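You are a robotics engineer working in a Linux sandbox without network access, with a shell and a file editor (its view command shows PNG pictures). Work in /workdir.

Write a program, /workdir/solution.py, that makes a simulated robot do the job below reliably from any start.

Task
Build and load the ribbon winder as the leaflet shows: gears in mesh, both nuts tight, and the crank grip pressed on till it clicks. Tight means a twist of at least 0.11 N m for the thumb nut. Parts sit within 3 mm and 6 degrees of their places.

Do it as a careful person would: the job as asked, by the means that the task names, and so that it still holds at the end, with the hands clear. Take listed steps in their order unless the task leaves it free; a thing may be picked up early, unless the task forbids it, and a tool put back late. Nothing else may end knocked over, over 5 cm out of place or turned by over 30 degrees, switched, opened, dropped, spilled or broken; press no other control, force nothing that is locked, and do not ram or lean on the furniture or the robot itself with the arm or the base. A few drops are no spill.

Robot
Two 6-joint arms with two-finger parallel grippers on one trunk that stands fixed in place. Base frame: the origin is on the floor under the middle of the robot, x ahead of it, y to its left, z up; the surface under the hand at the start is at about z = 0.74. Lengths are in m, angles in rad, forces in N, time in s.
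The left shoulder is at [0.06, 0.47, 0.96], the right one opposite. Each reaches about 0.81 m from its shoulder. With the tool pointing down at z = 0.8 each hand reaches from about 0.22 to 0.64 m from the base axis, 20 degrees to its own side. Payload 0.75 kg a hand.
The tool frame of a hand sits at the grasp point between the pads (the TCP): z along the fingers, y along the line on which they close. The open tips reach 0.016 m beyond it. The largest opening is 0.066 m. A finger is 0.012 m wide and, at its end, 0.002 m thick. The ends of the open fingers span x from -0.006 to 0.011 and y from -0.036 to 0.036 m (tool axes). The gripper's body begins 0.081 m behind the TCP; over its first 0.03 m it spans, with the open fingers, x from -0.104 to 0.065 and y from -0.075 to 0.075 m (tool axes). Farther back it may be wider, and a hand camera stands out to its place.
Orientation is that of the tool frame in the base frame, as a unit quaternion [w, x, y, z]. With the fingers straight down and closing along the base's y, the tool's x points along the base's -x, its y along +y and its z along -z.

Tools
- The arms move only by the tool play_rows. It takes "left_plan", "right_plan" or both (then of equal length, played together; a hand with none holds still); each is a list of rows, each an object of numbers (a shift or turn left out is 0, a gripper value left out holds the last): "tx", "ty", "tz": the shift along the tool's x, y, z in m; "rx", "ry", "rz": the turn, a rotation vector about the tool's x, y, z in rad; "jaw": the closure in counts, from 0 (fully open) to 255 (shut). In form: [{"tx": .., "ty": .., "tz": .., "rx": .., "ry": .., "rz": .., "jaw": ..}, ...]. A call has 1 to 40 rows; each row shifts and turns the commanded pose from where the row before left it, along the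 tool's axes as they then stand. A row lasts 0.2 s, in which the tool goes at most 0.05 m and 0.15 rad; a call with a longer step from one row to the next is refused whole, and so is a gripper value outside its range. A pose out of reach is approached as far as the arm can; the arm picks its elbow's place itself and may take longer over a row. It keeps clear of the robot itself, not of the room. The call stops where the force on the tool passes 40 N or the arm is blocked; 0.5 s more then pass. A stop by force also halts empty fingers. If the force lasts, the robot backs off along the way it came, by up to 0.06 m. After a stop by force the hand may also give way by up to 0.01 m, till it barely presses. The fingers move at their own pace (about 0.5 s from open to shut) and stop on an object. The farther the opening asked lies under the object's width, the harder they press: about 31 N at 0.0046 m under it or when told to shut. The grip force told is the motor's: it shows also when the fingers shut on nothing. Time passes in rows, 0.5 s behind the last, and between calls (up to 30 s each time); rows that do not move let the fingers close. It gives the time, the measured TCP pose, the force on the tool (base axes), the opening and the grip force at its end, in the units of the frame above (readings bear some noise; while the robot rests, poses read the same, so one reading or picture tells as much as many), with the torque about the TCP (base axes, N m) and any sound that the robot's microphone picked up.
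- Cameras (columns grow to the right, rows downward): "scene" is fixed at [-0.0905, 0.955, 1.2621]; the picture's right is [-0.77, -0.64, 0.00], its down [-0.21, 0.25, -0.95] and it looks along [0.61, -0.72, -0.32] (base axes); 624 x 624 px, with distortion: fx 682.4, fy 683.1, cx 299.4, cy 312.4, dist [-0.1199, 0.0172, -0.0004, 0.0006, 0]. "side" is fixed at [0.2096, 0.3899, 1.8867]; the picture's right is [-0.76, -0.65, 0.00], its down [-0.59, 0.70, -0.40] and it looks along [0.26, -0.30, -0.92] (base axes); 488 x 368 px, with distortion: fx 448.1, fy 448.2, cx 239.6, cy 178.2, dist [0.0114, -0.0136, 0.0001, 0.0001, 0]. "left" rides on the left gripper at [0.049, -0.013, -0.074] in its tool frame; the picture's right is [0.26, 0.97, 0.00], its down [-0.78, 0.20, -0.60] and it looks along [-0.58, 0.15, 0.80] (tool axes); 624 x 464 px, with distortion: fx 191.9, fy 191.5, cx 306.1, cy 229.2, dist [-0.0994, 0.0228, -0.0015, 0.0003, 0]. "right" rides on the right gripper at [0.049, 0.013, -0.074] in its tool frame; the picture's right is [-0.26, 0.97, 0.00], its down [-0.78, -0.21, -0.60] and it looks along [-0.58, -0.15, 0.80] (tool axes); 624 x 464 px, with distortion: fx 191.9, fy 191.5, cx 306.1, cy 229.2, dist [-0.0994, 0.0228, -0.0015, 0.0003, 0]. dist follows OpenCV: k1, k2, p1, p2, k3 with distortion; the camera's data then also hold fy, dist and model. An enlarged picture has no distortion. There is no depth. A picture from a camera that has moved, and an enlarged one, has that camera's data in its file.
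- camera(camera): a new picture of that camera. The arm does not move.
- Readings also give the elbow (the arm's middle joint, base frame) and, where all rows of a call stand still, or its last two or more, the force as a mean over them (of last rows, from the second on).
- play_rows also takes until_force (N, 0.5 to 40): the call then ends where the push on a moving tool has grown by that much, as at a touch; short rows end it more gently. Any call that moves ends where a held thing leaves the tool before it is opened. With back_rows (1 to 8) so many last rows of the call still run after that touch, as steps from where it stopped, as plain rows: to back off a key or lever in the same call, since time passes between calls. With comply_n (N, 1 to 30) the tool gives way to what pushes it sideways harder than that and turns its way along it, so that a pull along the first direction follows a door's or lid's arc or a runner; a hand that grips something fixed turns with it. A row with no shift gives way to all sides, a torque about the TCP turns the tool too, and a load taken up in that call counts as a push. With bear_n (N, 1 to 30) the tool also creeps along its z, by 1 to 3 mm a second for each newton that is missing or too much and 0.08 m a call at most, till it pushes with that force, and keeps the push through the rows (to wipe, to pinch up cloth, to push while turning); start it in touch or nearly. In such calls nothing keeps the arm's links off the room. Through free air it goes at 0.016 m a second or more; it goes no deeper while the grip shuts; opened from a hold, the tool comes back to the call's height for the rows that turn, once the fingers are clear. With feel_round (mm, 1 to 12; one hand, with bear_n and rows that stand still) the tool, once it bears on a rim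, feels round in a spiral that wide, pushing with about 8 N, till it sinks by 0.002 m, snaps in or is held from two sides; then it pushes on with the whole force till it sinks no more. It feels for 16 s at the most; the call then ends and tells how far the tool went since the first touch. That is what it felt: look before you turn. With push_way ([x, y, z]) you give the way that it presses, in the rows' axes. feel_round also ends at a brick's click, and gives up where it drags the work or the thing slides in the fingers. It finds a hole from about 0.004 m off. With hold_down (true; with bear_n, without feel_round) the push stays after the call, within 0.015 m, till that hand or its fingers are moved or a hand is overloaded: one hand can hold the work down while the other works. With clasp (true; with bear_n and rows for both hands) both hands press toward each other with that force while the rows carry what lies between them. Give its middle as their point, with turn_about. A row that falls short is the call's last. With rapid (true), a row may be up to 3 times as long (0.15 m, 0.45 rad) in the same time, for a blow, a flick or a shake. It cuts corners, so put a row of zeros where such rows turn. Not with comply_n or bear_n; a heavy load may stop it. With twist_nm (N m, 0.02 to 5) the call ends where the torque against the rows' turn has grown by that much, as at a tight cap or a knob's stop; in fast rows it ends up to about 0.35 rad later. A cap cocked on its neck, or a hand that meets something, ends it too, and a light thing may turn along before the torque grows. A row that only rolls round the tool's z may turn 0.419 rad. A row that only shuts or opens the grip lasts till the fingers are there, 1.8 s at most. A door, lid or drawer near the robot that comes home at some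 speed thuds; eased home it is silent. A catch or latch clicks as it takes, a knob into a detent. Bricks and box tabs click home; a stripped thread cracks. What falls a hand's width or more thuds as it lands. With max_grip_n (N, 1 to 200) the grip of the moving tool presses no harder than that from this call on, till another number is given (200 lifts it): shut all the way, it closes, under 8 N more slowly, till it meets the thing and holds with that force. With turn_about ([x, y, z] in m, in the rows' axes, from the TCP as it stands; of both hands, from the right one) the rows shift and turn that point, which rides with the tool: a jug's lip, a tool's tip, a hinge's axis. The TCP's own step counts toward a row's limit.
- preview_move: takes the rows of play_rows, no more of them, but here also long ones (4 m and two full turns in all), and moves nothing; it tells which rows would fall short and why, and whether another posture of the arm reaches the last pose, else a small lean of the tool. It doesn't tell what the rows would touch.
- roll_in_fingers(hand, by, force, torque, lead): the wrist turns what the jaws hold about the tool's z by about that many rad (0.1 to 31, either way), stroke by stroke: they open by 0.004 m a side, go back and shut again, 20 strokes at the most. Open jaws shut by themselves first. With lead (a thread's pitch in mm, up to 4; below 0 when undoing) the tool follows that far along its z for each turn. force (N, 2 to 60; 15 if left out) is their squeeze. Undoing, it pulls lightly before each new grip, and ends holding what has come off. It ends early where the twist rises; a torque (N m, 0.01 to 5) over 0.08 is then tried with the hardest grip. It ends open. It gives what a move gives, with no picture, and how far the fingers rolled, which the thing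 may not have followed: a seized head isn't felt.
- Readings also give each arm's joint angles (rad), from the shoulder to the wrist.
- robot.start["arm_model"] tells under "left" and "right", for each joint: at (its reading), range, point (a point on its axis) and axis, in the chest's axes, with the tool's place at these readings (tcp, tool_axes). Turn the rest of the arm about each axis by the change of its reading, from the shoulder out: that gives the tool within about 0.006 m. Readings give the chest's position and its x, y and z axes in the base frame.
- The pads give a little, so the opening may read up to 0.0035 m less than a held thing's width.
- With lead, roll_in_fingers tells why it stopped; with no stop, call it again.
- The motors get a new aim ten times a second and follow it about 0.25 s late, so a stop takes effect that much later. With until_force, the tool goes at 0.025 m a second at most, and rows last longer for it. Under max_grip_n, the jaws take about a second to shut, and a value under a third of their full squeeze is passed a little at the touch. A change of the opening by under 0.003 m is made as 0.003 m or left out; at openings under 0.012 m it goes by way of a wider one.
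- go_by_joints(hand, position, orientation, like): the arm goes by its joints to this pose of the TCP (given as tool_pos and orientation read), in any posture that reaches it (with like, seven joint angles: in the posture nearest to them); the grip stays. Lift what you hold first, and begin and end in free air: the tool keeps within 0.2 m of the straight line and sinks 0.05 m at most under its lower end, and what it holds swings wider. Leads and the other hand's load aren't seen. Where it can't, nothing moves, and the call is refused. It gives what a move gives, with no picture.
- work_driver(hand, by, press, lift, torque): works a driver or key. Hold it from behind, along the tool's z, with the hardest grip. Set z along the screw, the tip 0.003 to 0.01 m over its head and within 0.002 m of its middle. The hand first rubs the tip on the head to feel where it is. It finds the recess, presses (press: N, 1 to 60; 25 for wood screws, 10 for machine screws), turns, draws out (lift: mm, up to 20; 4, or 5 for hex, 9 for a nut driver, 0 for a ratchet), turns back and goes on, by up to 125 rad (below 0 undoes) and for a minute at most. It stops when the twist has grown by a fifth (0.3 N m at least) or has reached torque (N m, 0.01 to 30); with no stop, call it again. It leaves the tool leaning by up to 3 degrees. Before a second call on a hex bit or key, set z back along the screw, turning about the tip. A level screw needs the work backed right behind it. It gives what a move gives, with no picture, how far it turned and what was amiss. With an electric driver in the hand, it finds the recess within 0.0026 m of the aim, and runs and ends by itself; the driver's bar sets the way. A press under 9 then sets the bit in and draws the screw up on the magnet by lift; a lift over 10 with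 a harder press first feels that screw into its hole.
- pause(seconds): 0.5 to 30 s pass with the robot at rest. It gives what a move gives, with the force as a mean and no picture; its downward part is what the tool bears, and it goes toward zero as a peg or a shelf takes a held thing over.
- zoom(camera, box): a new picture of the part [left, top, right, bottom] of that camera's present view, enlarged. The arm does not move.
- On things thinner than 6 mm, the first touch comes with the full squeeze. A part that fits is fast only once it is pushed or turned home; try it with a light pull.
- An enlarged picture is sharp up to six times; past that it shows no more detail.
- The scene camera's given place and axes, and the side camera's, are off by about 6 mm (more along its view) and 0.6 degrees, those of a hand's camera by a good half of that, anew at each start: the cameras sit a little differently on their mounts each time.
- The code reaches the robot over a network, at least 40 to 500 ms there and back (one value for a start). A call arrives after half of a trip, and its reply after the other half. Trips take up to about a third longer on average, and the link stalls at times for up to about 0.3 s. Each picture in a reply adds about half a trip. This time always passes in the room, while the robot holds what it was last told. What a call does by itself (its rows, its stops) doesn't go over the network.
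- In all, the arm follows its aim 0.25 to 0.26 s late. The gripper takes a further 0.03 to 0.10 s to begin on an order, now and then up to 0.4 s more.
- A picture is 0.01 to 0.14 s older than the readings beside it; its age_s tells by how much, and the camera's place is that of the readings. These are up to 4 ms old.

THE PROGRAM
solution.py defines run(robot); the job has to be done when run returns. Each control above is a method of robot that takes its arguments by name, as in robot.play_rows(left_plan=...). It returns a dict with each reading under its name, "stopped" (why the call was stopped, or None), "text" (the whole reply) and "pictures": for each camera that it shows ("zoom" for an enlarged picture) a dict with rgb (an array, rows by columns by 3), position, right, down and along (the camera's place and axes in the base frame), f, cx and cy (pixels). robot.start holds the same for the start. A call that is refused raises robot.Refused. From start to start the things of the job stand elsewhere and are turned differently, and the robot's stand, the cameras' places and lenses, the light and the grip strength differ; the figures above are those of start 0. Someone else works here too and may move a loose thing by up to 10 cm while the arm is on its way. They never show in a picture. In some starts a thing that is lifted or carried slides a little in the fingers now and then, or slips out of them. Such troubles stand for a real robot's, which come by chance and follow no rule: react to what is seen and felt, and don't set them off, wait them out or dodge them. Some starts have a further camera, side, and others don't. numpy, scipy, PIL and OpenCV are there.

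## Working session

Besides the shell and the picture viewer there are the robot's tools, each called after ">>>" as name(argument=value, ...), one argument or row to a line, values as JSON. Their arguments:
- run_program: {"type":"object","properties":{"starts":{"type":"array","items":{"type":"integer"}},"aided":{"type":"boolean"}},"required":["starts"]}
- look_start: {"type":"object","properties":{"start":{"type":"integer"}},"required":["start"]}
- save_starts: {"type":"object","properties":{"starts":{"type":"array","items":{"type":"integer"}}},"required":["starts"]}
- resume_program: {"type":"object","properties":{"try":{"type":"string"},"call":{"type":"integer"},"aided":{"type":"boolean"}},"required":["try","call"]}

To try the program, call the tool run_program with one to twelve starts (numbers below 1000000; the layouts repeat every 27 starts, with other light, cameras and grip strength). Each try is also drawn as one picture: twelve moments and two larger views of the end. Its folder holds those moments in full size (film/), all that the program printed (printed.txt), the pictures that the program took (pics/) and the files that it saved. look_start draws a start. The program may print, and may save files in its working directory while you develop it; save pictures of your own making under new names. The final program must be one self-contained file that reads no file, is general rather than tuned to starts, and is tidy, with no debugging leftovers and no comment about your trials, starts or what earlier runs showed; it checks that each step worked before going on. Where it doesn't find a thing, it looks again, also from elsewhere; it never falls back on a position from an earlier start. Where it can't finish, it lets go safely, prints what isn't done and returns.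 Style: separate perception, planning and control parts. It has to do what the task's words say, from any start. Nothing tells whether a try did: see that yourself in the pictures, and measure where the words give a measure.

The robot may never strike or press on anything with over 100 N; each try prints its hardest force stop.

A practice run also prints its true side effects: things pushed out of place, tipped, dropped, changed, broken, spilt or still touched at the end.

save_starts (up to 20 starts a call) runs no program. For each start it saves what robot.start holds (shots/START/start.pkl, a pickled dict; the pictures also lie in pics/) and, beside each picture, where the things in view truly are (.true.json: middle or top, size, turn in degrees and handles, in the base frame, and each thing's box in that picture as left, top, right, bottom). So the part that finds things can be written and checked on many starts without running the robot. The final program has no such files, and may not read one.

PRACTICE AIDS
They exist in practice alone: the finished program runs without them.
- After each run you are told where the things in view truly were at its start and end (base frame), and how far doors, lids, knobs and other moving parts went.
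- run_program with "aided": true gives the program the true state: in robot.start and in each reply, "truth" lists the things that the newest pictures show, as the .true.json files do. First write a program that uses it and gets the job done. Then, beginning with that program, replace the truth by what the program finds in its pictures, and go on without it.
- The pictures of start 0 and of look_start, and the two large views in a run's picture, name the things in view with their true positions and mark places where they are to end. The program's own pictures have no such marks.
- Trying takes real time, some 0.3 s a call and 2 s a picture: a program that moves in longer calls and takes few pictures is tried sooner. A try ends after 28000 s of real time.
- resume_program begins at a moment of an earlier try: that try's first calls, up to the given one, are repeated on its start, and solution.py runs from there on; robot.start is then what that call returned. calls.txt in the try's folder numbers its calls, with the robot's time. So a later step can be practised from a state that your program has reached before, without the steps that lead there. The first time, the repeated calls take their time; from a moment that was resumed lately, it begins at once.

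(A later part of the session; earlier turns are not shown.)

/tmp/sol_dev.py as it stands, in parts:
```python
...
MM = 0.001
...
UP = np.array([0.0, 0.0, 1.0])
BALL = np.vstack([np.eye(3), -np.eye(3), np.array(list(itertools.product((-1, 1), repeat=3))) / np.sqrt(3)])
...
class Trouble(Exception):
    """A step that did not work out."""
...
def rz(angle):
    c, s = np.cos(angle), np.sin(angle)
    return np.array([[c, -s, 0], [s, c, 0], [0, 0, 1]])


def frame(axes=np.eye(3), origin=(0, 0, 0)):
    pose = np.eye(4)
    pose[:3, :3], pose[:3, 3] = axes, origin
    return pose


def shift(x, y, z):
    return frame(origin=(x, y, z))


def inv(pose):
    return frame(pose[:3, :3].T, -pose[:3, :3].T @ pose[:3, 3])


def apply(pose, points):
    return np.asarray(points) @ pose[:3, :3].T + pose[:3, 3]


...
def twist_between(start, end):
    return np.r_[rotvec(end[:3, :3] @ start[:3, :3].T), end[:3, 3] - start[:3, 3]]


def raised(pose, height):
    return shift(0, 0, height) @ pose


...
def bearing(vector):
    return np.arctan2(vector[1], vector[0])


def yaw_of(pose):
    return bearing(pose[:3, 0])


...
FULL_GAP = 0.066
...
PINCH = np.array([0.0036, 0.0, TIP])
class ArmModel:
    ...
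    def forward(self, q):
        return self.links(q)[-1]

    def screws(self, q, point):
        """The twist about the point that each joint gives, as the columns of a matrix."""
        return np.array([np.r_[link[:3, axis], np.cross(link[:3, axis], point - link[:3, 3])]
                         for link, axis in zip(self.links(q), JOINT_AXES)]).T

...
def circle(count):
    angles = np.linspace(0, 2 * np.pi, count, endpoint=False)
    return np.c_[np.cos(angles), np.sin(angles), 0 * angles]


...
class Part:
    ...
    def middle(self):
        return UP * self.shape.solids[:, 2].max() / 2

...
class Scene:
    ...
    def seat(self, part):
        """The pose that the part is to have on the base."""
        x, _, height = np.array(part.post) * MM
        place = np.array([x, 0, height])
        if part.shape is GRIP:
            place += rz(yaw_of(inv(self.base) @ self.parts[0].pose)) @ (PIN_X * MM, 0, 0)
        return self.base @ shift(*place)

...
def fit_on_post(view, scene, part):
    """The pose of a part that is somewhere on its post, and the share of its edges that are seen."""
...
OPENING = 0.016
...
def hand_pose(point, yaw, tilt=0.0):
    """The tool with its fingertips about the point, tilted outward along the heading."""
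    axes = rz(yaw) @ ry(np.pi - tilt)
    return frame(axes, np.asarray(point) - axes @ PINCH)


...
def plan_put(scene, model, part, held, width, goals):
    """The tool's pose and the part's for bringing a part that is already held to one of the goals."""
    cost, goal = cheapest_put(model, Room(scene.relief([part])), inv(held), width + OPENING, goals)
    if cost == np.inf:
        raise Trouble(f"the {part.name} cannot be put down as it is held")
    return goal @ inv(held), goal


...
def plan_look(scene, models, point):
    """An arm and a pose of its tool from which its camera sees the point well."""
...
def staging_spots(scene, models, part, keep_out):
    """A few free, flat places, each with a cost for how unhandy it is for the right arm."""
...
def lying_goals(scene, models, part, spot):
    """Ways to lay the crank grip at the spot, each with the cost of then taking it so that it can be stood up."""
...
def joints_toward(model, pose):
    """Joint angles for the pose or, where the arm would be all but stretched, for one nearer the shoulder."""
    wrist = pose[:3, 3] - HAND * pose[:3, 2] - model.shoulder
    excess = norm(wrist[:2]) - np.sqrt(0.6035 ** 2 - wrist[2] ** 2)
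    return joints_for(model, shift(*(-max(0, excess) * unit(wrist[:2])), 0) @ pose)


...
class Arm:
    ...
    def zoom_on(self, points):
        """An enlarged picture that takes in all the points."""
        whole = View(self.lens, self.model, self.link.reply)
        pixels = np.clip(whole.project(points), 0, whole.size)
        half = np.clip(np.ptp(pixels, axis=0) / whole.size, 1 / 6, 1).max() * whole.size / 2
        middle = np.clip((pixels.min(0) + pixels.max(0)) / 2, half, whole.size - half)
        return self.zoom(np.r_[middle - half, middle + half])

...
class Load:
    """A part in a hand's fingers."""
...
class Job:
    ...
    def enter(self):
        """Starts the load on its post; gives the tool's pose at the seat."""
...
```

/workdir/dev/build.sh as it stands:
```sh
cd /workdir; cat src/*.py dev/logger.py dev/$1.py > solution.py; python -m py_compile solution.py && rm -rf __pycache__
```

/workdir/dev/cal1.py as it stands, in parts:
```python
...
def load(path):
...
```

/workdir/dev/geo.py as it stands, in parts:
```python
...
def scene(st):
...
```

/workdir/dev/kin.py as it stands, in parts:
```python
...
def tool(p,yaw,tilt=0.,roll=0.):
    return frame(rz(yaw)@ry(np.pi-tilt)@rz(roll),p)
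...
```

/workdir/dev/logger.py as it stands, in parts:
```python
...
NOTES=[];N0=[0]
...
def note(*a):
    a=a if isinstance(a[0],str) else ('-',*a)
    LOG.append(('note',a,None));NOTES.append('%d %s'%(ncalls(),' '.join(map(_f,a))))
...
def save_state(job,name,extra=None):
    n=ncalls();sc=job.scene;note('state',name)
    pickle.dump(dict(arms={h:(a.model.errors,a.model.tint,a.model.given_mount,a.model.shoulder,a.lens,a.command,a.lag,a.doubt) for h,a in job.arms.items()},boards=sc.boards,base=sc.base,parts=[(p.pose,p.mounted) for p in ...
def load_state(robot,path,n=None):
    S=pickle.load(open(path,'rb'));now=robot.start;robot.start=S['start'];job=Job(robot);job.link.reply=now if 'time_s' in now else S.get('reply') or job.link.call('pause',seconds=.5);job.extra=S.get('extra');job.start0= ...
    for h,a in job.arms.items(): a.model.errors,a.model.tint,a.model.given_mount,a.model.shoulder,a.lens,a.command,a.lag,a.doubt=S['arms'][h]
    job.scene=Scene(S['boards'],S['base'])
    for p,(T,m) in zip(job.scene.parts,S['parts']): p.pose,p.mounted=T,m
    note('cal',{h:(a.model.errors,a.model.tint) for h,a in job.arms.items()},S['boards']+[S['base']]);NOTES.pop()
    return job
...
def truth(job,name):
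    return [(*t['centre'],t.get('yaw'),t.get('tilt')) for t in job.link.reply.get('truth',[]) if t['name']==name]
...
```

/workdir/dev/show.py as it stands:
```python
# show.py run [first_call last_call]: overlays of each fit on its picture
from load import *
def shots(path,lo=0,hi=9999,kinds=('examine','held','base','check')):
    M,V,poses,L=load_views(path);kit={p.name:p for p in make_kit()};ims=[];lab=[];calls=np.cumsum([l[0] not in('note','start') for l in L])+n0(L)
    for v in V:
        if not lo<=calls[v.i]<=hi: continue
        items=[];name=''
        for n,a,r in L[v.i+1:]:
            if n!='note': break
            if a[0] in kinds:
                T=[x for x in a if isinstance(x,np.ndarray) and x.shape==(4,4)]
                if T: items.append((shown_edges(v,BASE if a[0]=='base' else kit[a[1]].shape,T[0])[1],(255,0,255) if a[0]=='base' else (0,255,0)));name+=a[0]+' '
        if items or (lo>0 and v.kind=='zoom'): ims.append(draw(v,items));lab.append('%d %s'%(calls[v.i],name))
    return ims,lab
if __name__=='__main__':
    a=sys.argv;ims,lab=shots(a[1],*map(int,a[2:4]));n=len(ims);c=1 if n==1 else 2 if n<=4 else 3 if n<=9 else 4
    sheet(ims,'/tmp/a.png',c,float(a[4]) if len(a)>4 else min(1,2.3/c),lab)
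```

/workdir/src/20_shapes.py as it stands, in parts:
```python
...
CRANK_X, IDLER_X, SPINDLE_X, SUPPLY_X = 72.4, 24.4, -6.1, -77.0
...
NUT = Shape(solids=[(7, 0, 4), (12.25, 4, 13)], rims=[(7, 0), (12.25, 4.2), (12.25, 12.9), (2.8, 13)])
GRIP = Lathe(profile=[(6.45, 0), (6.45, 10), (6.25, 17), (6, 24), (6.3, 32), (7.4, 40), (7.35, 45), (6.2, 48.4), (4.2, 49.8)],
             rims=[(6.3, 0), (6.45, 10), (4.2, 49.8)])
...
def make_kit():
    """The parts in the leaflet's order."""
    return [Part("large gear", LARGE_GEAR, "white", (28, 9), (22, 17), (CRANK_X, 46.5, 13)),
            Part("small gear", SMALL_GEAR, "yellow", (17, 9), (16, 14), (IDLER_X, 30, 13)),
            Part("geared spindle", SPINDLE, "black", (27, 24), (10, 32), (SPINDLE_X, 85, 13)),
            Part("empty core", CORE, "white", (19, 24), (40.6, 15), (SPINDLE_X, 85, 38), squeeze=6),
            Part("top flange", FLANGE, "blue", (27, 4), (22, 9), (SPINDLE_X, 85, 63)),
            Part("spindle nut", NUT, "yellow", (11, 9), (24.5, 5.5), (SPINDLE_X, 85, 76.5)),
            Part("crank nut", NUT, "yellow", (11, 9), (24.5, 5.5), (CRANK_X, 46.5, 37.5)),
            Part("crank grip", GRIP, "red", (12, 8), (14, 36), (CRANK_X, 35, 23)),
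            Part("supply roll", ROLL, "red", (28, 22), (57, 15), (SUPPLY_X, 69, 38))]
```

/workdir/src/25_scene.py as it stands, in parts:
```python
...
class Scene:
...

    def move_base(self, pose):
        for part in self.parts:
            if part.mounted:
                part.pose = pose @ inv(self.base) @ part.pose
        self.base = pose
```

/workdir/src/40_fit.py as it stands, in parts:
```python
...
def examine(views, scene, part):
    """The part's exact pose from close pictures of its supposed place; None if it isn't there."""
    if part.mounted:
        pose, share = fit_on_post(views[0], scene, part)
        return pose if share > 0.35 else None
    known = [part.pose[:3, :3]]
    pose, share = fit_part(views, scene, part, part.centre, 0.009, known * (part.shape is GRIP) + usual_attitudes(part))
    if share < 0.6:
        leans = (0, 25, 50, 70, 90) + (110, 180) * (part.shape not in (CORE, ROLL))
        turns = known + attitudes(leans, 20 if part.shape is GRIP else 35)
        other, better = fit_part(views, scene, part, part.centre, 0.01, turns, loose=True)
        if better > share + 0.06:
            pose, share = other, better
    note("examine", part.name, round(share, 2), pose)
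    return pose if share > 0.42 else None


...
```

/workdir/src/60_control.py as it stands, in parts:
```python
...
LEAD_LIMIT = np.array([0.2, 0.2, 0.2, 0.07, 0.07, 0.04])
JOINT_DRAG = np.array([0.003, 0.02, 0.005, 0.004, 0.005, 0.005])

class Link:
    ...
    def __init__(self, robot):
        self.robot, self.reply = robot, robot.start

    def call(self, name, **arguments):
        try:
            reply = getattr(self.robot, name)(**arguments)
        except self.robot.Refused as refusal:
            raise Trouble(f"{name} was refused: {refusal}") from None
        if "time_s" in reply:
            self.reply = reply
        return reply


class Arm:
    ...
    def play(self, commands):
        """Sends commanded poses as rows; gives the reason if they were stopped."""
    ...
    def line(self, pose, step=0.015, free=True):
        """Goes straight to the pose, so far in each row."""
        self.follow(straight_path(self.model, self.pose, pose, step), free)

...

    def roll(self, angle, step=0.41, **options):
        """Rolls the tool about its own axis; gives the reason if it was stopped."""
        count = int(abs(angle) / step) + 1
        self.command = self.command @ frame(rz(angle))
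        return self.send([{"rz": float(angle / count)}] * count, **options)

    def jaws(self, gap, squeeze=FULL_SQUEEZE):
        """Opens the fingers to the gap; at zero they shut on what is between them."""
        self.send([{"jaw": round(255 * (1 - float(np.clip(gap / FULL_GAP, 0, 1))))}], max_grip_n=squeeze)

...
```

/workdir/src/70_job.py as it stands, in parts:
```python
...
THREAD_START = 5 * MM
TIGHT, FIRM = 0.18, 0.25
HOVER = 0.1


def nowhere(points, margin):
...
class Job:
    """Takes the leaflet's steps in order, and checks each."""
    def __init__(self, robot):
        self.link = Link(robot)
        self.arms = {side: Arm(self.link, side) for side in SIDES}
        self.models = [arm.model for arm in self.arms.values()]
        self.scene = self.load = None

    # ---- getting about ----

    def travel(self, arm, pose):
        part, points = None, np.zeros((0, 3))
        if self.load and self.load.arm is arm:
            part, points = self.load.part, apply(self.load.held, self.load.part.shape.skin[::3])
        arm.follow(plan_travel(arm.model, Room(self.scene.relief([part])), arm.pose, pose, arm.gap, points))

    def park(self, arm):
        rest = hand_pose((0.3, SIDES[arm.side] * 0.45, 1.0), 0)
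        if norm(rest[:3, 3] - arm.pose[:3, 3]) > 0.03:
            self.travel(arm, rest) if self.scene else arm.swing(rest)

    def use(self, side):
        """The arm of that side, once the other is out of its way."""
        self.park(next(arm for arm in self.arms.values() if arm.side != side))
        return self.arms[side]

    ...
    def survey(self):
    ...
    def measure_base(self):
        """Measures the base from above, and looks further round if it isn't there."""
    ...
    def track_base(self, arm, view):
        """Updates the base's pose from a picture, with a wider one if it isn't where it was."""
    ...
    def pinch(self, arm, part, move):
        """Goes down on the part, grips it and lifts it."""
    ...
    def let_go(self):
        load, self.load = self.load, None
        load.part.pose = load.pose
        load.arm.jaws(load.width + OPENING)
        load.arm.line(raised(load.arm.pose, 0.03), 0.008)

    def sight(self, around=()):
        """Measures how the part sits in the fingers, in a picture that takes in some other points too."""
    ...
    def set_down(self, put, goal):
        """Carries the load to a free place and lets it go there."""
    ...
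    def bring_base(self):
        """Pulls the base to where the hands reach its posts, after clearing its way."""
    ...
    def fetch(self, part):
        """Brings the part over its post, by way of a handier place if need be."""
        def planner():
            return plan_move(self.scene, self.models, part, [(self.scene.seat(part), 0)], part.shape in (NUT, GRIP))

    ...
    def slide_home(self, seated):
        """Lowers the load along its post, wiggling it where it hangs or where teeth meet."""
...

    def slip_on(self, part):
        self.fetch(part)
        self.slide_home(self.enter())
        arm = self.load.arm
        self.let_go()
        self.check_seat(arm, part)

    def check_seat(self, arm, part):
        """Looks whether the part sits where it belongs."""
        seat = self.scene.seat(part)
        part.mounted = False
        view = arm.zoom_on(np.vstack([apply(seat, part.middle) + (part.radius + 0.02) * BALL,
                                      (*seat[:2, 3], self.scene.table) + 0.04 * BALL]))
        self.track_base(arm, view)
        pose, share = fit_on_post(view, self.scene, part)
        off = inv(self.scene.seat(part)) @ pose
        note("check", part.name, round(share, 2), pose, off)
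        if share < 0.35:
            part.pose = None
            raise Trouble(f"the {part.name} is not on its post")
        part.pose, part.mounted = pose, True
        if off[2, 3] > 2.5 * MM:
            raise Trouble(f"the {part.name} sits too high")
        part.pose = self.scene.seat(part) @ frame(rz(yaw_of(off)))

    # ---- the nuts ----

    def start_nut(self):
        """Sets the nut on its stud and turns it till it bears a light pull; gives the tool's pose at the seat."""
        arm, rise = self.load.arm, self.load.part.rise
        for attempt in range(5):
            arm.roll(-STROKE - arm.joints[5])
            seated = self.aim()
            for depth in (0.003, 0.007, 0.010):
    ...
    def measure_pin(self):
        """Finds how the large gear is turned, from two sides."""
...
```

```bash
cd /workdir; cut -c1-200 runs/032_start1/notes.txt
```

```text
153 held crank grip 0.63 <357.6 -116.3 781.1 y28 l0.9>
153 base 0.63 <380.7 -24.8 742.8 y-104 l0.9> (0.2 -0.1 -0.0|-0.2 0.1 0.5)
155 offer [-0.6 0.2 4.0]
157 entry -7.64 [1.1 0.4 -1.4]
157 entered [1.9 -0.7 38.2] [1.1 0.4 -1.4] [(0.362, -0.114, 0.791, -50.0, 3)] -103 None
158 home [1.7 -0.0 35.8] [-0.4 -0.7 0.7] [(0.362, -0.114, 0.789, -50.0, 3)] -101 None
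163 top [0.5 0.9 52.2] [-3.5 -3.4 -1.4] [(0.364, -0.113, 0.789, -45.0, 0)] -101 None
164 bear 3 [-4.0 2.9 50.7] [-1.4 -2.7 6.3] [(0.364, -0.113, 0.789, -45.0, 3)] -100 None
165 bear 5 [-4.2 3.0 50.4] [-2.1 -2.2 7.5] [(0.364, -0.113, 0.789, -45.0, 3)] -100 None
166 bear 7 [-5.2 3.7 50.3] [-0.7 -1.7 10.6] [(0.364, -0.113, 0.788, -45.0, 4)] -100 None
167 bear 9 [-5.3 3.8 50.1] [-1.3 -2.3 11.8] [(0.365, -0.113, 0.788, -45.0, 4)] -100 None
168 bear 11 [-5.7 4.2 50.0] [-1.5 -4.2 13.1] [(0.365, -0.113, 0.788, -45.0, 5)] -99 None
169 bear 14 [-6.5 5.0 50.1] [-2.7 -5.1 15.1] [(0.366, -0.112, 0.788, -45.0, 6)] -98 None
170 bear 17 [-6.7 5.4 50.0] [-4.8 -6.6 17.5] [(0.366, -0.112, 0.788, -45.0, 6)] -97 None
171 bear 22 [-7.4 7.1 49.7] [-1.3 -2.8 27.6] [(0.367, -0.112, 0.788, -46.0, 7)] -95 None
172 bear 28 [-7.2 7.4 49.6] [-8.9 -13.2 29.6] [(0.367, -0.112, 0.788, -46.0, 7)] -95 None
174 free [2.1 1.0 46.0] [0.2 0.6 -0.2] [(0.366, -0.114, 0.789, -36.0, 0)] -94 None
```

```bash
cd /workdir; python - <<'E'
def sub(path,a,b,cnt=1):
    s=open(path).read(); assert s.count(a)>=1,(path,a); open(path,'w').write(s.replace(a,b,cnt))
C='src/60_control.py'
sub(C,'''        self.robot, self.reply = robot, robot.start
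''','''        self.robot, self.reply = robot, robot.start
        self.heard = ""
''')
sub(C,'''            self.reply = reply
''','''            self.reply = reply
            self.heard += str(reply.get("heard", ""))
''')
sub(C,'''JOINT_DRAG =''','''JOINT_STIFFNESS = np.array([140, 250, 220, 200, 400, 200])
JOINT_DRAG =''')
sub(C,'''    def roll(self''','''    def press(self, pose, force, sway):
        """Pushes straight down from the pose, spiralling out by the sway and back; gives where that took the tool."""
        q = joints_toward(self.model, pose)
        effort = -force * self.model.screws(q, apply(pose, PINCH))[5]
        level = q - self.model.offsets + self.lag[:, 0]
        bearing_down = level + effort / JOINT_STIFFNESS + self.lag[:, 1] * np.tanh(effort) * (0, 1, 0, 0, 0, 0)
        rise = [self.model.forward(level + (bearing_down - level) * share) for share in (0.4, 0.7, 1)]
        spiral = np.tile(circle(8), (3, 1)) * sway * np.sin(np.linspace(0.3, np.pi, 24))[:, None]
        stopped = self.play(rise + [shift(*way) @ rise[-1] for way in spiral])
        pressed = self.pose
        note("press", force, twist_between(pose, pressed), self.force, self.link.heard)
        if not stopped:
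            self.play([self.model.forward(level)])
        return pressed

    def roll(self''')
E
cat > dev/e23.py <<'E'
@guarded
def run(robot):
    job=load_state(robot,'/workdir/runs/029_start1/state_offer.pkl');P=job.scene.parts;g=P[7];side,w,held,seated=job.extra;arm=job.arms[side]
    job.load=L=Load(arm,g,w,held)
    def rep(*a): note(*a,apply(inv(job.scene.seat(g))@arm.pose,PINCH),arm.force,truth(job,g.name),truth(job,'large gear')[0][3],job.link.heard)
    seated=job.enter();rep('entered')
    arm.line(raised(seated,0.001),0.003,free=False);rep('home')
    for F in (2,4,6,8,10,13,16):
        arm.press(raised(seated,.001),F,3.5*MM)
        rep('bear',F)
    arm.jaws(0.03);arm.line(raised(arm.pose,.03));rep('free')
E
sh dev/build.sh e23
```

```text
(no output)
```

>>> resume_program(
  try="029_start1",
  call=152,
  aided=true,
)

```text
start 1: the program ran to its end; ended at 357 s after 22 calls; force stops 0; side effects: none; picture: runs/033_start1/film.png
truly, at the start (base frame, m): winder base middle [0.545, 0.011, 0.783], turned -114.0 degrees; large gear middle [0.615, -0.205, 0.766], turned -90.0 degrees; small gear middle [0.62, -0.31, 0.763], turned -90.0 degrees; geared spindle middle [0.62, 0.248, 0.785], turned -88.0 degrees; empty core middle [0.532, 0.243, 0.766], turned -96.0 degrees; top flange middle [0.616, 0.353, 0.76], turned -88.0 degrees; supply roll middle [0.537, 0.33, 0.766], turned -104.0 degrees; thumb nut middle [0.44, -0.257, 0.76], turned -3.0 degrees; thumb nut middle [0.532, -0.26, 0.76], turned -123.0 degrees; crank grip middle [0.385, -0.268, 0.747], turned -176.0 degrees; gear board middle [0.555, -0.25, 0.747], turned -90.0 degrees; spool board middle [0.553, 0.296, 0.747], turned -88.0 degrees
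truly, at the end (base frame, m): winder base middle [0.384, -0.023, 0.783], turned -104.0 degrees; large gear middle [0.367, -0.093, 0.765], turned -108.0 degrees; small gear middle [0.62, -0.31, 0.763], turned -90.0 degrees; geared spindle middle [0.62, 0.248, 0.785], turned -88.0 degrees; empty core middle [0.532, 0.243, 0.766], turned -96.0 degrees; top flange middle [0.616, 0.353, 0.76], turned -88.0 degrees; supply roll middle [0.537, 0.33, 0.766], turned -104.0 degrees; thumb nut middle [0.44, -0.257, 0.76], turned -3.0 degrees; thumb nut middle [0.532, -0.26, 0.76], turned -123.0 degrees; crank grip middle [0.36, -0.113, 0.788], turned -51.0 degrees; gear board middle [0.555, -0.25, 0.747], turned -90.0 degrees; spool board middle [0.553, 0.296, 0.747], turned -88.0 degrees
```

```bash
cd /workdir; cut -c1-200 runs/033_start1/notes.txt
```

```text
153 held crank grip 0.63 <357.6 -116.3 781.1 y28 l0.9>
153 base 0.63 <380.7 -24.8 742.8 y-104 l0.9> (0.2 -0.1 -0.0|-0.2 0.1 0.5)
155 offer [0.1 0.3 2.4]
157 entry -7.909 [1.4 1.0 -1.6]
157 entered [1.2 -0.2 37.9] [1.4 1.0 -1.6] [(0.362, -0.114, 0.791, -49.0, 1)] -103 
158 home [1.0 -0.3 36.2] [-1.3 0.2 -0.6] [(0.362, -0.114, 0.789, -49.0, 1)] -102 
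159 press 2 (-0.1 -0.0 0.1|1.0 0.1 0.4) [0.5 -0.1 4.3] 
160 bear 2 [1.5 -0.4 35.2] [3.8 3.8 3.2] [(0.362, -0.114, 0.789, -49.0, 3)] -101 
161 press 4 (-0.2 -0.1 -0.0|1.4 -0.3 -0.6) [-0.1 -0.2 8.6] snap
162 bear 4 [1.7 0.1 34.5] [-1.9 -2.4 1.5] [(0.362, -0.114, 0.788, -49.0, 2)] -101 snap
163 press 6 (-0.2 -0.1 -0.2|1.4 -0.5 -0.8) [3.6 2.2 11.7] snap
164 bear 6 [2.0 0.2 34.4] [4.6 5.1 2.3] [(0.362, -0.114, 0.787, -49.0, 2)] -102 snap
165 press 8 (-0.2 -0.1 0.1|1.4 -0.8 -1.0) [3.0 3.1 14.4] snap
166 bear 8 [2.2 0.2 34.2] [0.1 0.4 1.8] [(0.362, -0.114, 0.787, -49.0, 3)] -103 snap
167 press 10 (-0.0 0.0 -0.1|0.8 -0.9 -1.5) [2.0 0.8 12.9] snap
168 bear 10 [2.4 -0.3 33.7] [-0.2 1.2 -0.3] [(0.362, -0.115, 0.787, -49.0, 3)] -104 snap
169 press 13 (-0.7 0.6 -0.1|-2.3 -3.0 -9.8) [2.6 3.0 7.9] snap
170 bear 13 [5.0 -2.9 26.9] [-0.6 -0.9 -4.3] [(0.361, -0.114, 0.789, -49.0, 2)] -106 snap
171 press 16 (-1.6 1.4 0.1|-5.1 -5.5 -15.3) [0.5 1.1 6.9] snap
172 bear 16 [8.6 -5.0 21.3] [-0.6 -0.9 -5.6] [(0.36, -0.114, 0.789, -50.0, 2)] -108 snap
174 free [4.3 -2.6 56.0] [1.4 0.8 -0.3] [(0.36, -0.113, 0.788, -51.0, 0)] -108 snap
```

```bash
cd /workdir; python - <<'E'
def sub(path,a,b,cnt=1):
    s=open(path).read(); assert s.count(a)>=1,(path,a); open(path,'w').write(s.replace(a,b,cnt))
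C='src/60_control.py'
sub(C,'''spiralling out by the sway and back; gives where that took the tool."""''','''spiralling out by the sway and back, and eases off again."""''')
sub(C,'''        pressed = self.pose
        note("press", force, twist_between(pose, pressed), self.force, self.link.heard)
        if not stopped:
            self.play([self.model.forward(level)])
        return pressed
''','''        note("press", force, twist_between(pose, self.pose), self.force, self.link.heard)
        if not stopped:
            self.play([self.model.forward(level)])
''')
J='src/70_job.py'
sub(J,'part.shape in (NUT, GRIP))','part.shape is NUT)')
sub(J,'''        self.fetch(part)
        self.start_nut()
        arm, height, self.load = self.load.arm, THREAD_START, None
        part.pose = raised(self.scene.seat(part), height)
        for _ in range(16):
''','''        if part.mounted:
            arm = self.use("right")
            arm.jaws(part.pinch[0] * MM + OPENING)
            self.travel(arm, hand_pose(part.centre + 0.025 * UP, bearing(part.centre - arm.model.shoulder)))
        else:
            self.fetch(part)
            self.start_nut()
            arm, self.load = self.load.arm, None
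            part.pose, part.mounted = raised(self.scene.seat(part), THREAD_START), True
        height = (inv(self.scene.seat(part)) @ part.pose)[2, 3]
        for _ in range(16):
''')
s=open(J).read()
s+='''
    def press_on(self, part):
        self.measure_pin()
        self.fetch(part)
        arm, self.link.heard = self.load.arm, ""
        touching = raised(self.enter(), MM)
        arm.line(touching, 0.003, free=False)
        for force in (5, 7, 9, 11):
            arm.press(touching, force, 3.5 * MM)
            if "snap" in self.link.heard or "click" in self.link.heard:
                self.let_go()
                part.mounted = True
                return
        raise Trouble(f"the {part.name} does not click")

    # ---- the whole ----

    def put_aside(self):
        """Sets the load down on a free place."""
        arm, part = self.load.arm, self.load.part
        arm.line(raised(arm.pose, 0.003), 0.003, free=False)
        self.sight()
        spots = staging_spots(self.scene, self.models, part, nowhere)
        goals = [(shift(*spot), cost) for spot, cost in spots]
        if part.shape is GRIP:
            goals += [(goal, cost + then) for spot, cost in spots[:3]
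                      for goal, then in lying_goals(self.scene, self.models, part, spot)]
        self.set_down(*plan_put(self.scene, arm.model, part, self.load.held, self.load.width, goals))

    def free_hands(self):
        """Leaves both hands empty and clear of the work, whatever went before."""
        for arm in self.arms.values():
            if self.load and self.load.arm is arm:
                if arm.gap > 0.4 * self.load.width:
                    try:
                        self.put_aside()
                    except Trouble as trouble:
                        print(f"{trouble}; letting go where it is")
                if self.load:
                    self.load.part.pose, self.load = None, None
            clear = self.scene.table + 0.12 - apply(arm.pose, PINCH)[2] if self.scene else 0
            if clear > 0:
                arm.jaws(arm.gap + OPENING)
                arm.line(raised(arm.pose, clear), 0.008, free=False)

    def mount(self, part):
        """Puts a part in its place, starting afresh after each mishap."""
        method = {NUT: self.screw_on, GRIP: self.press_on}.get(part.shape, self.slip_on)
        for attempt in range(ATTEMPTS):
            try:
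                if attempt:
                    self.free_hands()
                    self.measure_base()
                self.bring_base()
                return method(part)
            except Trouble as trouble:
                note("trouble", trouble)
                print(f"{part.name}, attempt {attempt + 1}: {trouble}")
        raise Trouble(f"the {part.name} could not be fitted")

    def build(self):
        self.survey()
        for part in self.scene.parts:
            self.mount(part)
            self.to_do.remove(part.name)

    def finish(self):
        self.free_hands()
        for arm in self.arms.values():
            self.park(arm)


def run(robot):
    job = Job(robot)
    for step in (job.build, job.finish):
        try:
            step()
        except Trouble as trouble:
            print(f"Stopped: {trouble}.")
    print(f"Not done: {', '.join(job.to_do)}." if job.to_do else "The winder is built and loaded.")
'''
s=s.replace('''        self.scene = self.load = None
''','''        self.scene = self.load = None
        self.to_do = [part.name for part in make_kit()]
''').replace('''HOVER = 0.1
''','''HOVER = 0.1
ATTEMPTS = 5
''')
open(J,'w').write(s)
sub('src/20_shapes.py','squeeze=6','squeeze=3')
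sub('src/20_shapes.py','(SUPPLY_X, 69, 38))]','(SUPPLY_X, 69, 38), squeeze=6)]')
E
cat > dev/full.py <<'E'
_run,_survey,_mount=run,Job.survey,Job.mount
def _s(job):
    _survey(job);note('cal',{h:(a.model.errors,a.model.tint) for h,a in job.arms.items()},job.scene.boards+[job.scene.base]);NOTES.pop()
    note('found',*[p.pose for p in job.scene.parts]);save_state(job,'survey')
def _m(job,part):
    _mount(job,part);note('done',part.name,job.link.reply['time_s'],*truth(job,part.name if part.shape is not NUT else 'thumb nut'));save_state(job,part.name.replace(' ','_'))
Job.survey,Job.mount=_s,_m
@guarded
def run(robot):
    Job.start0=robot.start;_run(robot)
E
sh dev/build.sh full
```

```text
(no output)
```

>>> run_program(
  starts=[1,0],
  aided=true,
)

```text
start 1: the program crashed; ended at 778 s after 389 calls; force stops 0; side effects: none; picture: runs/034_start1/film.png
truly, at the start (base frame, m): winder base middle [0.545, 0.011, 0.783], turned -114.0 degrees; large gear middle [0.615, -0.205, 0.766], turned -90.0 degrees; small gear middle [0.62, -0.31, 0.763], turned -90.0 degrees; geared spindle middle [0.62, 0.248, 0.785], turned -88.0 degrees; empty core middle [0.532, 0.243, 0.766], turned -96.0 degrees; top flange middle [0.616, 0.353, 0.76], turned -88.0 degrees; supply roll middle [0.537, 0.33, 0.766], turned -104.0 degrees; thumb nut middle [0.44, -0.257, 0.76], turned -3.0 degrees; thumb nut middle [0.532, -0.26, 0.76], turned -123.0 degrees; crank grip middle [0.385, -0.268, 0.747], turned -176.0 degrees; gear board middle [0.555, -0.25, 0.747], turned -90.0 degrees; spool board middle [0.553, 0.296, 0.747], turned -88.0 degrees
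truly, at the end (base frame, m): winder base middle [0.383, -0.026, 0.783], turned -103.0 degrees; large gear middle [0.367, -0.097, 0.765], turned -83.0 degrees; small gear middle [0.377, -0.05, 0.762], turned -2.0 degrees; geared spindle middle [0.385, -0.02, 0.784], turned -141.0 degrees; empty core middle [0.385, -0.02, 0.79], turned -148.0 degrees; top flange middle [0.385, -0.019, 0.809], turned -143.0 degrees; supply roll middle [0.537, 0.33, 0.766], turned -104.0 degrees; thumb nut middle [0.44, -0.257, 0.76], turned -3.0 degrees; thumb nut middle [0.384, -0.02, 0.827], turned 122.0 degrees; crank grip middle [0.385, -0.268, 0.747], turned -176.0 degrees; hair clip box middle [0.31, -0.655, 0.756], turned -90.0 degrees; shipping label middle [0.415, -0.7, 0.815], turned -90.0 degrees; satin petal box middle [0.21, -0.655, 0.755], turned -91.0 degrees; label feeder middle [0.441, -0.7, 0.777], turned -90.0 degrees; spool board middle [0.553, 0.296, 0.747], turned -88.0 degrees; gear board middle [0.555, -0.25, 0.747], turned -90.0 degrees
spindle nut, attempt 1: the right arm stopped: stopped in row 8 (right hand): the held thing left the tool; the commanded pose is now the measured one
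spindle nut, attempt 2: the spindle nut is nowhere to be seen
spindle nut, attempt 3: the spindle nut is nowhere to be seen
spindle nut, attempt 4: the spindle nut is nowhere to be seen
spindle nut, attempt 5: the spindle nut is nowhere to be seen
Stopped: the spindle nut could not be fitted.
Not done: spindle nut, crank nut, crank grip, supply roll.
Traceback (most recent call last):
  File "solution.py", line 2116, in run
    finally: dump()
             ~~~~^^
  File "solution.py", line 2094, in dump
    pickle.dump(LOG,open('log.pkl','wb'));open('notes.txt','w').write('\n'.join(NOTES)+'\n')
    ~~~~~~~~~~~^^^^^^^^^^^^^^^^^^^^^^^^^^
_pickle.PicklingError: Can't pickle <class '<run_path>.Trouble'>: import of module '<run_path>' failed

start 0: the program ran to its end; ended at 989 s after 504 calls; force stops 0; side effects: none; picture: runs/034_start0/film.png
truly, at the start (base frame, m): winder base middle [0.576, -0.001, 0.783], turned 11.0 degrees; large gear middle [0.601, -0.212, 0.766], turned -57.0 degrees; small gear middle [0.544, -0.307, 0.763], turned -166.0 degrees; geared spindle middle [0.575, 0.229, 0.785], turned 167.0 degrees; empty core middle [0.495, 0.24, 0.766], turned -90.0 degrees; top flange middle [0.62, 0.345, 0.76], turned -90.0 degrees; supply roll middle [0.497, 0.319, 0.766], turned 63.0 degrees; thumb nut middle [0.396, 0.117, 0.747], turned 170.0 degrees; thumb nut middle [0.619, -0.313, 0.76], turned -154.0 degrees; crank grip middle [0.387, -0.277, 0.747], turned -113.0 degrees; gear board middle [0.555, -0.25, 0.747], turned -90.0 degrees
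truly, at the end (base frame, m): winder base middle [0.339, -0.065, 0.783], turned 15.0 degrees; large gear middle [0.408, -0.047, 0.765], turned 3.0 degrees; small gear middle [0.362, -0.059, 0.762], turned -144.0 degrees; geared spindle middle [0.332, -0.066, 0.784], turned 86.0 degrees; empty core middle [0.332, -0.066, 0.79], turned -158.0 degrees; top flange middle [0.332, -0.066, 0.809], turned -157.0 degrees; supply roll middle [0.264, -0.086, 0.79], turned 89.0 degrees; thumb nut middle [0.409, -0.047, 0.784], turned -82.0 degrees; thumb nut middle [0.333, -0.067, 0.823], turned 43.0 degrees; crank grip middle [0.43, -0.046, 0.788], turned -144.0 degrees; hair clip box middle [0.31, -0.655, 0.756], turned -90.0 degrees; shipping label middle [0.415, -0.7, 0.815], turned -90.0 degrees; satin petal box middle [0.21, -0.655, 0.755], turned -91.0 degrees; label feeder middle [0.441, -0.7, 0.777], turned -90.0 degrees; spool board middle [0.555, 0.29, 0.747], turned -90.0 degrees; gear board middle [0.555, -0.25, 0.747], turned -90.0 degrees
The winder is built and loaded.
```

View /workdir/runs/034_start0/film.png

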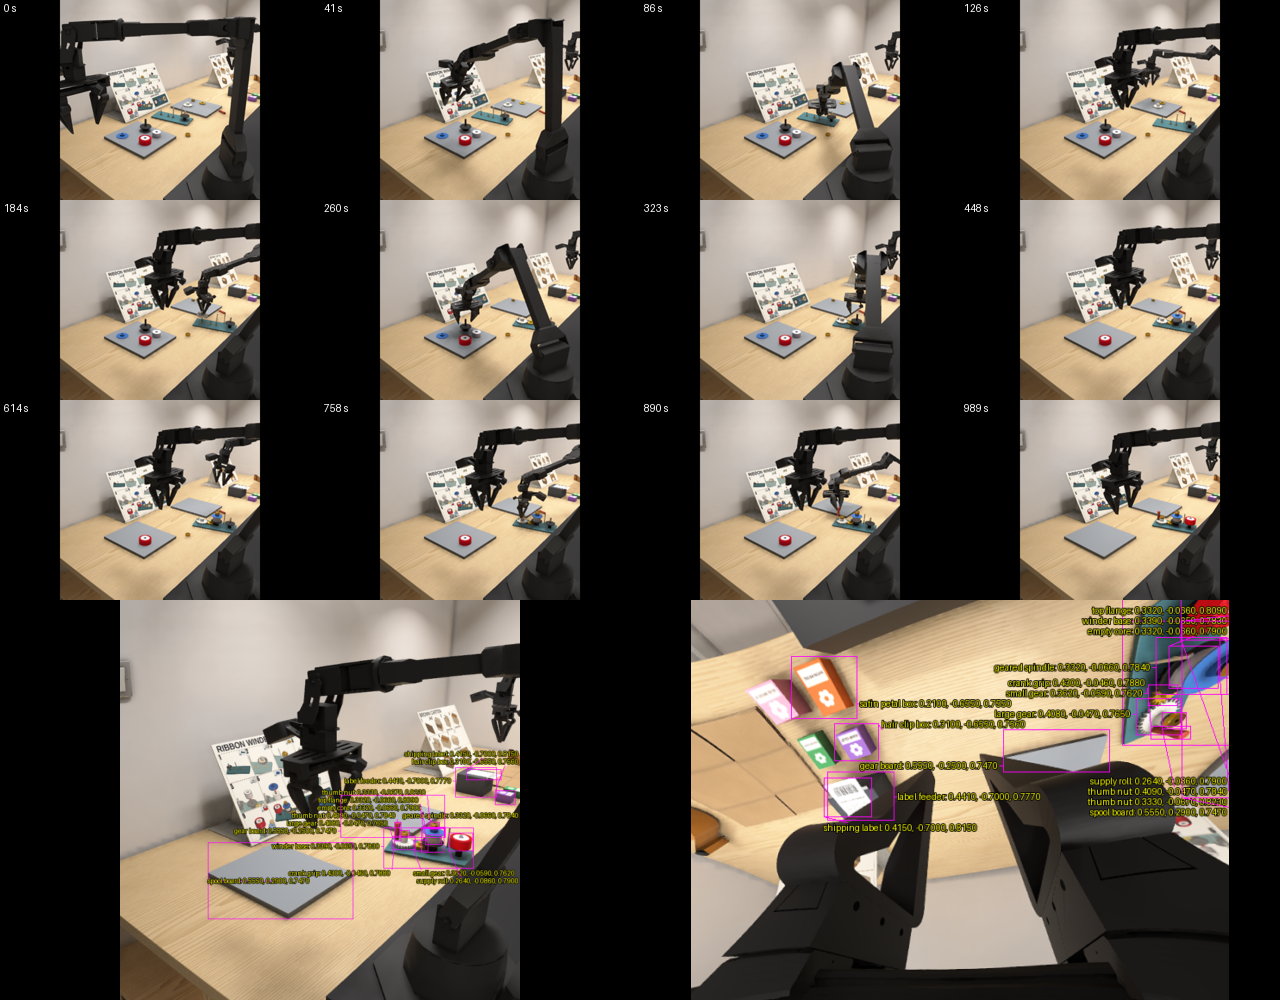

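```bash
cd /workdir; sed -i 's/note("trouble", trouble)/note("trouble", str(trouble))/' src/70_job.py; grep -v -E " (slide|state|take|found) " runs/034_start0/notes.txt | sed -E 's/ \([-0-9. |]+\)$//' | cut -c1-130 | awk '/ stroke /{s++; if(s%3) next} {print}'
```

```text
33 base 0.66 <573.3 -0.9 739.4 y11 l0.1>
36 gap 0.0057
57 base 0.67 <337.4 -68.9 738.8 y15 l0.3>
60 examine large gear 0.07 <587.8 -211.2 781.9 y28 l110.0>
77 examine large gear 0.52 <536.1 -233.7 753.1 y-61 l0.2>
86 gap 0.0203
89 held large gear 0.52 <409.5 -50.9 838.3 y3 l0.6>
90 base 0.8 <338.2 -68.4 739.2 y15 l0.4>
92 held large gear 0.53 <408.4 -50.1 797.5 y3 l0.5>
92 base 0.75 <336.9 -69.1 738.0 y15 l0.3>
95 offer [-0.0 0.4 2.3]
97 entry -7.136 [3.4 2.7 -0.4]
103 base 0.86 <337.0 -69.3 737.7 y15 l0.3>
103 check large gear 0.57 <407.2 -50.5 751.2 y15 l0.7> <0.4 -0.0 0.2 y-0 l0.5>
103 done large gear 199.7 (0.408, -0.049, 0.765, 12.0, 0)
106 examine small gear 0.75 <543.2 -307.7 751.8 y-0 l0.2>
112 gap 0.0146
115 held small gear 0.66 <362.5 -64.3 840.4 y15 l0.6>
116 base 0.66 <337.1 -69.0 739.3 y15 l0.2>
118 held small gear 0.68 <361.2 -63.3 777.1 y15 l0.3>
118 base 0.83 <336.4 -69.9 738.2 y15 l0.2>
122 offer [0.3 -0.0 1.9]
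124 entry -8.027 [-1.7 -0.5 0.1]
131 base 0.69 <336.7 -69.1 738.1 y15 l0.1>
131 check small gear 0.64 <360.6 -62.4 750.7 y15 l0.3> <0.4 0.2 -0.4 y-0 l0.4>
131 done small gear 248.7 (0.362, -0.062, 0.762, -151.0, 0)
135 examine geared spindle 0.67 <573.4 228.9 752.9 y0 l0.1>
142 gap 0.0086
145 held geared spindle 0.71 <327.7 -69.5 830.3 y-46 l0.4>
146 base 0.58 <335.9 -67.4 740.3 y15 l0.2>
148 held geared spindle 0.64 <330.9 -69.4 835.7 y-45 l0.5>
148 base 0.56 <335.8 -66.4 740.6 y15 l0.3>
151 offer [-0.4 0.5 1.7]
153 entry -8.041 [-0.6 3.1 -1.5]
167 base 0.57 <335.6 -67.0 740.2 y15 l0.2>
167 check geared spindle 0.61 <329.5 -68.2 753.7 y15 l1.2> <-0.1 0.5 0.5 y0 l1.0>
167 done geared spindle 320.2 (0.332, -0.07, 0.784, 110.0, 0)
170 examine empty core 0.58 <493.8 239.9 752.9 y-0 l0.2>
176 gap 0.0359
179 held empty core 0.38 <325.9 -70.4 827.8 y-46 l6.1>
180 base 0.59 <335.8 -66.9 740.5 y15 l0.3>
182 held empty core 0.38 <327.6 -66.7 826.2 y-45 l1.1>
182 base 0.53 <335.5 -67.1 740.7 y15 l0.4>
183 offer [-0.1 -0.0 4.2]
185 entry -4.327 [-3.0 7.5 -2.3]
197 base 0.52 <335.4 -66.9 740.5 y15 l0.5>
197 check empty core 0.72 <329.8 -68.6 778.2 y15 l0.6> <0.0 -0.1 -0.3 y0 l0.2>
197 done empty core 380 (0.332, -0.07, 0.79, -131.0, 0)
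200 examine top flange 0.59 <618.7 344.8 753.0 y-0 l0.2>
206 gap 0.0205
209 held top flange 0.61 <328.1 -64.5 831.2 y-46 l1.4>
210 base 0.58 <334.7 -65.4 739.9 y15 l0.4>
212 held top flange 0.57 <328.5 -69.2 833.1 y-57 l0.3>
212 base 0.52 <335.4 -67.3 740.9 y15 l0.3>
213 offer [-0.4 0.5 2.5]
215 entry -8.302 [-3.2 6.4 -1.4]
227 base 0.49 <335.8 -67.2 740.3 y15 l0.3>
227 check top flange 0.54 <330.4 -68.6 802.4 y15 l0.4> <0.4 0.3 -0.9 y-0 l0.2>
227 done top flange 440.6 (0.332, -0.069, 0.809, -159.0, 0)
231 examine spindle nut 0.65 <618.6 -313.1 750.7 y-0 l0.0>
241 gap 0.0237
244 held spindle nut 0.72 <332.0 -67.2 843.6 y39 l2.0>
245 base 0.62 <337.0 -69.2 739.0 y15 l0.2>
248 held spindle nut 0.71 <329.9 -72.7 831.8 y-167 l4.8>
248 base 0.54 <337.5 -68.4 738.5 y15 l0.3>
252 offer [0.1 -0.2 1.5]
255 entry -6.099 [-2.6 -2.1 5.0]
257 pull (-0.7 0.5 0.1|-1.5 -2.7 0.2) [0.9 0.1 -8.3]
273 stroke 2.584 0.01066 [1.4 2.1 0.0] [-0.5 -0.5 4.9]
288 stroke 2.591 0.03996 [-0.3 -1.8 -2.4] [-0.2 -0.8 4.2]
299 wrench 0.2831 1
302 base 0.62 <336.2 -66.2 739.2 y15 l0.7>
302 check spindle nut 0.63 <330.5 -67.3 813.5 y15 l0.8> <0.3 -0.4 -2.2 y0 l0.9>
302 done spindle nut 584.5 (0.396, 0.117, 0.747, 170.0, 0) (0.332, -0.067, 0.823, 43.0, 0)
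319 examine crank nut 0.59 <394.3 116.1 737.2 y0 l0.0>
330 gap 0.0234
333 held crank nut 0.64 <299.2 41.7 755.3 y-12 l0.6>
343 examine crank nut 0.58 <301.4 38.4 736.0 y-0 l0.1>
354 gap 0.0234
357 held crank nut 0.67 <404.7 -45.6 839.7 y-9 l0.6>
358 base 0.56 <336.5 -65.9 739.2 y15 l0.5>
361 held crank nut 0.66 <407.2 -43.4 793.3 y139 l1.7>
361 base 0.49 <336.4 -65.5 737.8 y15 l0.6>
366 offer [0.6 0.7 2.8]
369 entry -2.191 [1.1 2.3 4.4]
371 pull (-0.0 0.1 -0.1|0.1 0.5 7.1) [4.6 5.6 -1.6]
375 held crank nut 0.66 <406.5 -42.2 794.4 y139 l1.0>
375 base 0.44 <336.2 -65.5 738.0 y15 l0.5>
379 offer [-0.3 0.4 3.5]
382 entry -4.395 [3.7 2.8 4.3]
383 felt -6.179 [1.9 1.9 -0.2]
385 pull (-0.9 0.4 -1.1|0.7 -5.4 0.2) [6.6 7.5 -6.4]
396 stroke 2.583 0.009876 [6.5 5.9 0.5] [2.0 -0.7 7.0]
411 stroke 2.587 -0.0001422 [-1.2 -3.9 -1.4] [1.1 -1.7 4.6]
433 wrench 0.2897 7
436 base 0.66 <337.8 -66.0 738.2 y15 l0.5>
436 check crank nut 0.69 <408.0 -47.5 774.7 y15 l0.8> <0.3 -0.4 -1.1 y0 l0.3>
436 done crank nut 843.4 (0.409, -0.047, 0.784, -82.0, 0) (0.333, -0.067, 0.823, 43.0, 0)
439 base 0.68 <337.7 -66.2 738.8 y15 l0.1>
441 base 0.62 <338.5 -65.6 738.0 y15 l0.1>
441 check large gear <408.4 -47.0 751.2 y3 l0.1>
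444 examine crank grip 0.76 <409.1 -286.7 744.1 y157 l88.9>
454 gap 0.0135
457 held crank grip 0.79 <420.6 -38.6 843.5 y125 l0.9>
458 base 0.6 <338.8 -66.6 738.6 y15 l0.7>
460 held crank grip 0.74 <430.6 -43.2 783.2 y135 l0.6>
460 base 0.46 <339.2 -66.1 738.2 y14 l0.3>
465 offer [0.2 -0.1 3.3]
467 entry -7.879 [4.4 2.6 -2.0]
469 press 5 (0.8 0.8 -0.0|-2.1 3.4 -1.9) [9.5 5.6 8.9] 
471 press 7 (0.4 1.1 -0.5|-1.8 1.6 -2.7) [9.5 5.5 10.2] snap
474 done crank grip 922.3 (0.43, -0.046, 0.788, -144.0, 0)
478 examine supply roll 0.73 <496.5 318.8 751.5 y0 l0.1>
487 gap 0.0562
490 held supply roll 0.75 <265.8 -84.9 829.7 y26 l0.9>
491 base 0.71 <336.5 -65.0 740.4 y15 l0.2>
493 held supply roll 0.71 <262.3 -82.0 809.5 y26 l0.6>
493 base 0.6 <336.1 -64.8 741.1 y15 l0.4>
495 offer [-0.3 -0.4 3.7]
497 entry -1.951 [1.0 -5.2 -0.5]
498 felt -32.77 [-0.9 1.9 0.6]
501 base 0.61 <336.0 -64.7 740.0 y15 l0.1>
501 check supply roll 0.77 <262.0 -84.8 777.0 y15 l0.0> <0.4 -0.6 -1.1 y0 l0.1>
501 done supply roll 979.8 (0.264, -0.086, 0.79, 89.0, 0)
```

```bash
cd /workdir; python - <<'E'
def sub(path,a,b,cnt=1):
    s=open(path).read(); assert s.count(a)>=1,(path,a); open(path,'w').write(s.replace(a,b,cnt))
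J='src/70_job.py'
sub('src/25_scene.py','''    def move_base(self, pose):''','''    def height(self, part):
        """How high the part is over its seat."""
        return (inv(self.seat(part)) @ part.pose)[2, 3]

    def is_seated(self, part):
        return part.mounted and self.height(part) < 2.5 * MM

    def move_base(self, pose):''')
s=open(J).read()
a=s.index('    def slip_on(');b=s.index('    # ---- the nuts')
s=s[:a]+'''    def slip_on(self, part):
        if not self.scene.is_seated(part):
            self.fetch(part)
            self.slide_home(self.enter())
            arm = self.load.arm
            self.let_go()
            self.check_seat(arm, part)

    def look_at_post(self, arm, part):
        """Finds whether the part is on its post, and how high."""
        seat = self.scene.seat(part)
        part.mounted = False
        view = arm.zoom_on(np.vstack([apply(seat, part.middle) + (part.radius + 0.02) * BALL,
                                      (*seat[:2, 3], self.scene.table) + 0.04 * BALL]))
        self.track_base(arm, view)
        pose, share = fit_on_post(view, self.scene, part)
        note("check", part.name, round(share, 2), pose, inv(self.scene.seat(part)) @ pose)
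        part.pose, part.mounted = (pose, True) if share > 0.35 else (None, False)

    def check_seat(self, arm, part):
        self.look_at_post(arm, part)
        if not self.scene.is_seated(part):
            raise Trouble(f"the {part.name} does not sit in its place")
        seat = self.scene.seat(part)
        part.pose = seat @ frame(rz(yaw_of(inv(seat) @ part.pose)))

'''+s[b:]
open(J,'w').write(s)
sub(J,'''        height = (inv(self.scene.seat(part)) @ part.pose)[2, 3]
        for _ in range(16)''','''        height = self.scene.height(part)
        for _ in range(16)''')
sub(J,'''                    self.free_hands()
                    self.measure_base()
''','''                    self.recover(part)
''')
sub(J,'''    def mount(self, part):''','''    def recover(self, part):
        """Frees the hands, measures the base and, if the part is lost, looks whether it is on its post."""
        self.free_hands()
        self.measure_base()
        if part.pose is None:
            side, pose = plan_look(self.scene, self.models, raised(self.scene.seat(part), part.rise)[:3, 3])
            arm = self.use(side)
            arm.jaws(FULL_GAP)
            self.travel(arm, raised(pose, 2 * part.middle[2] - 0.015))
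            self.look_at_post(arm, part)

    def mount(self, part):''')
E
python dev/show.py runs/034_start0 170 197 0.62
```

```text
(no output)
```

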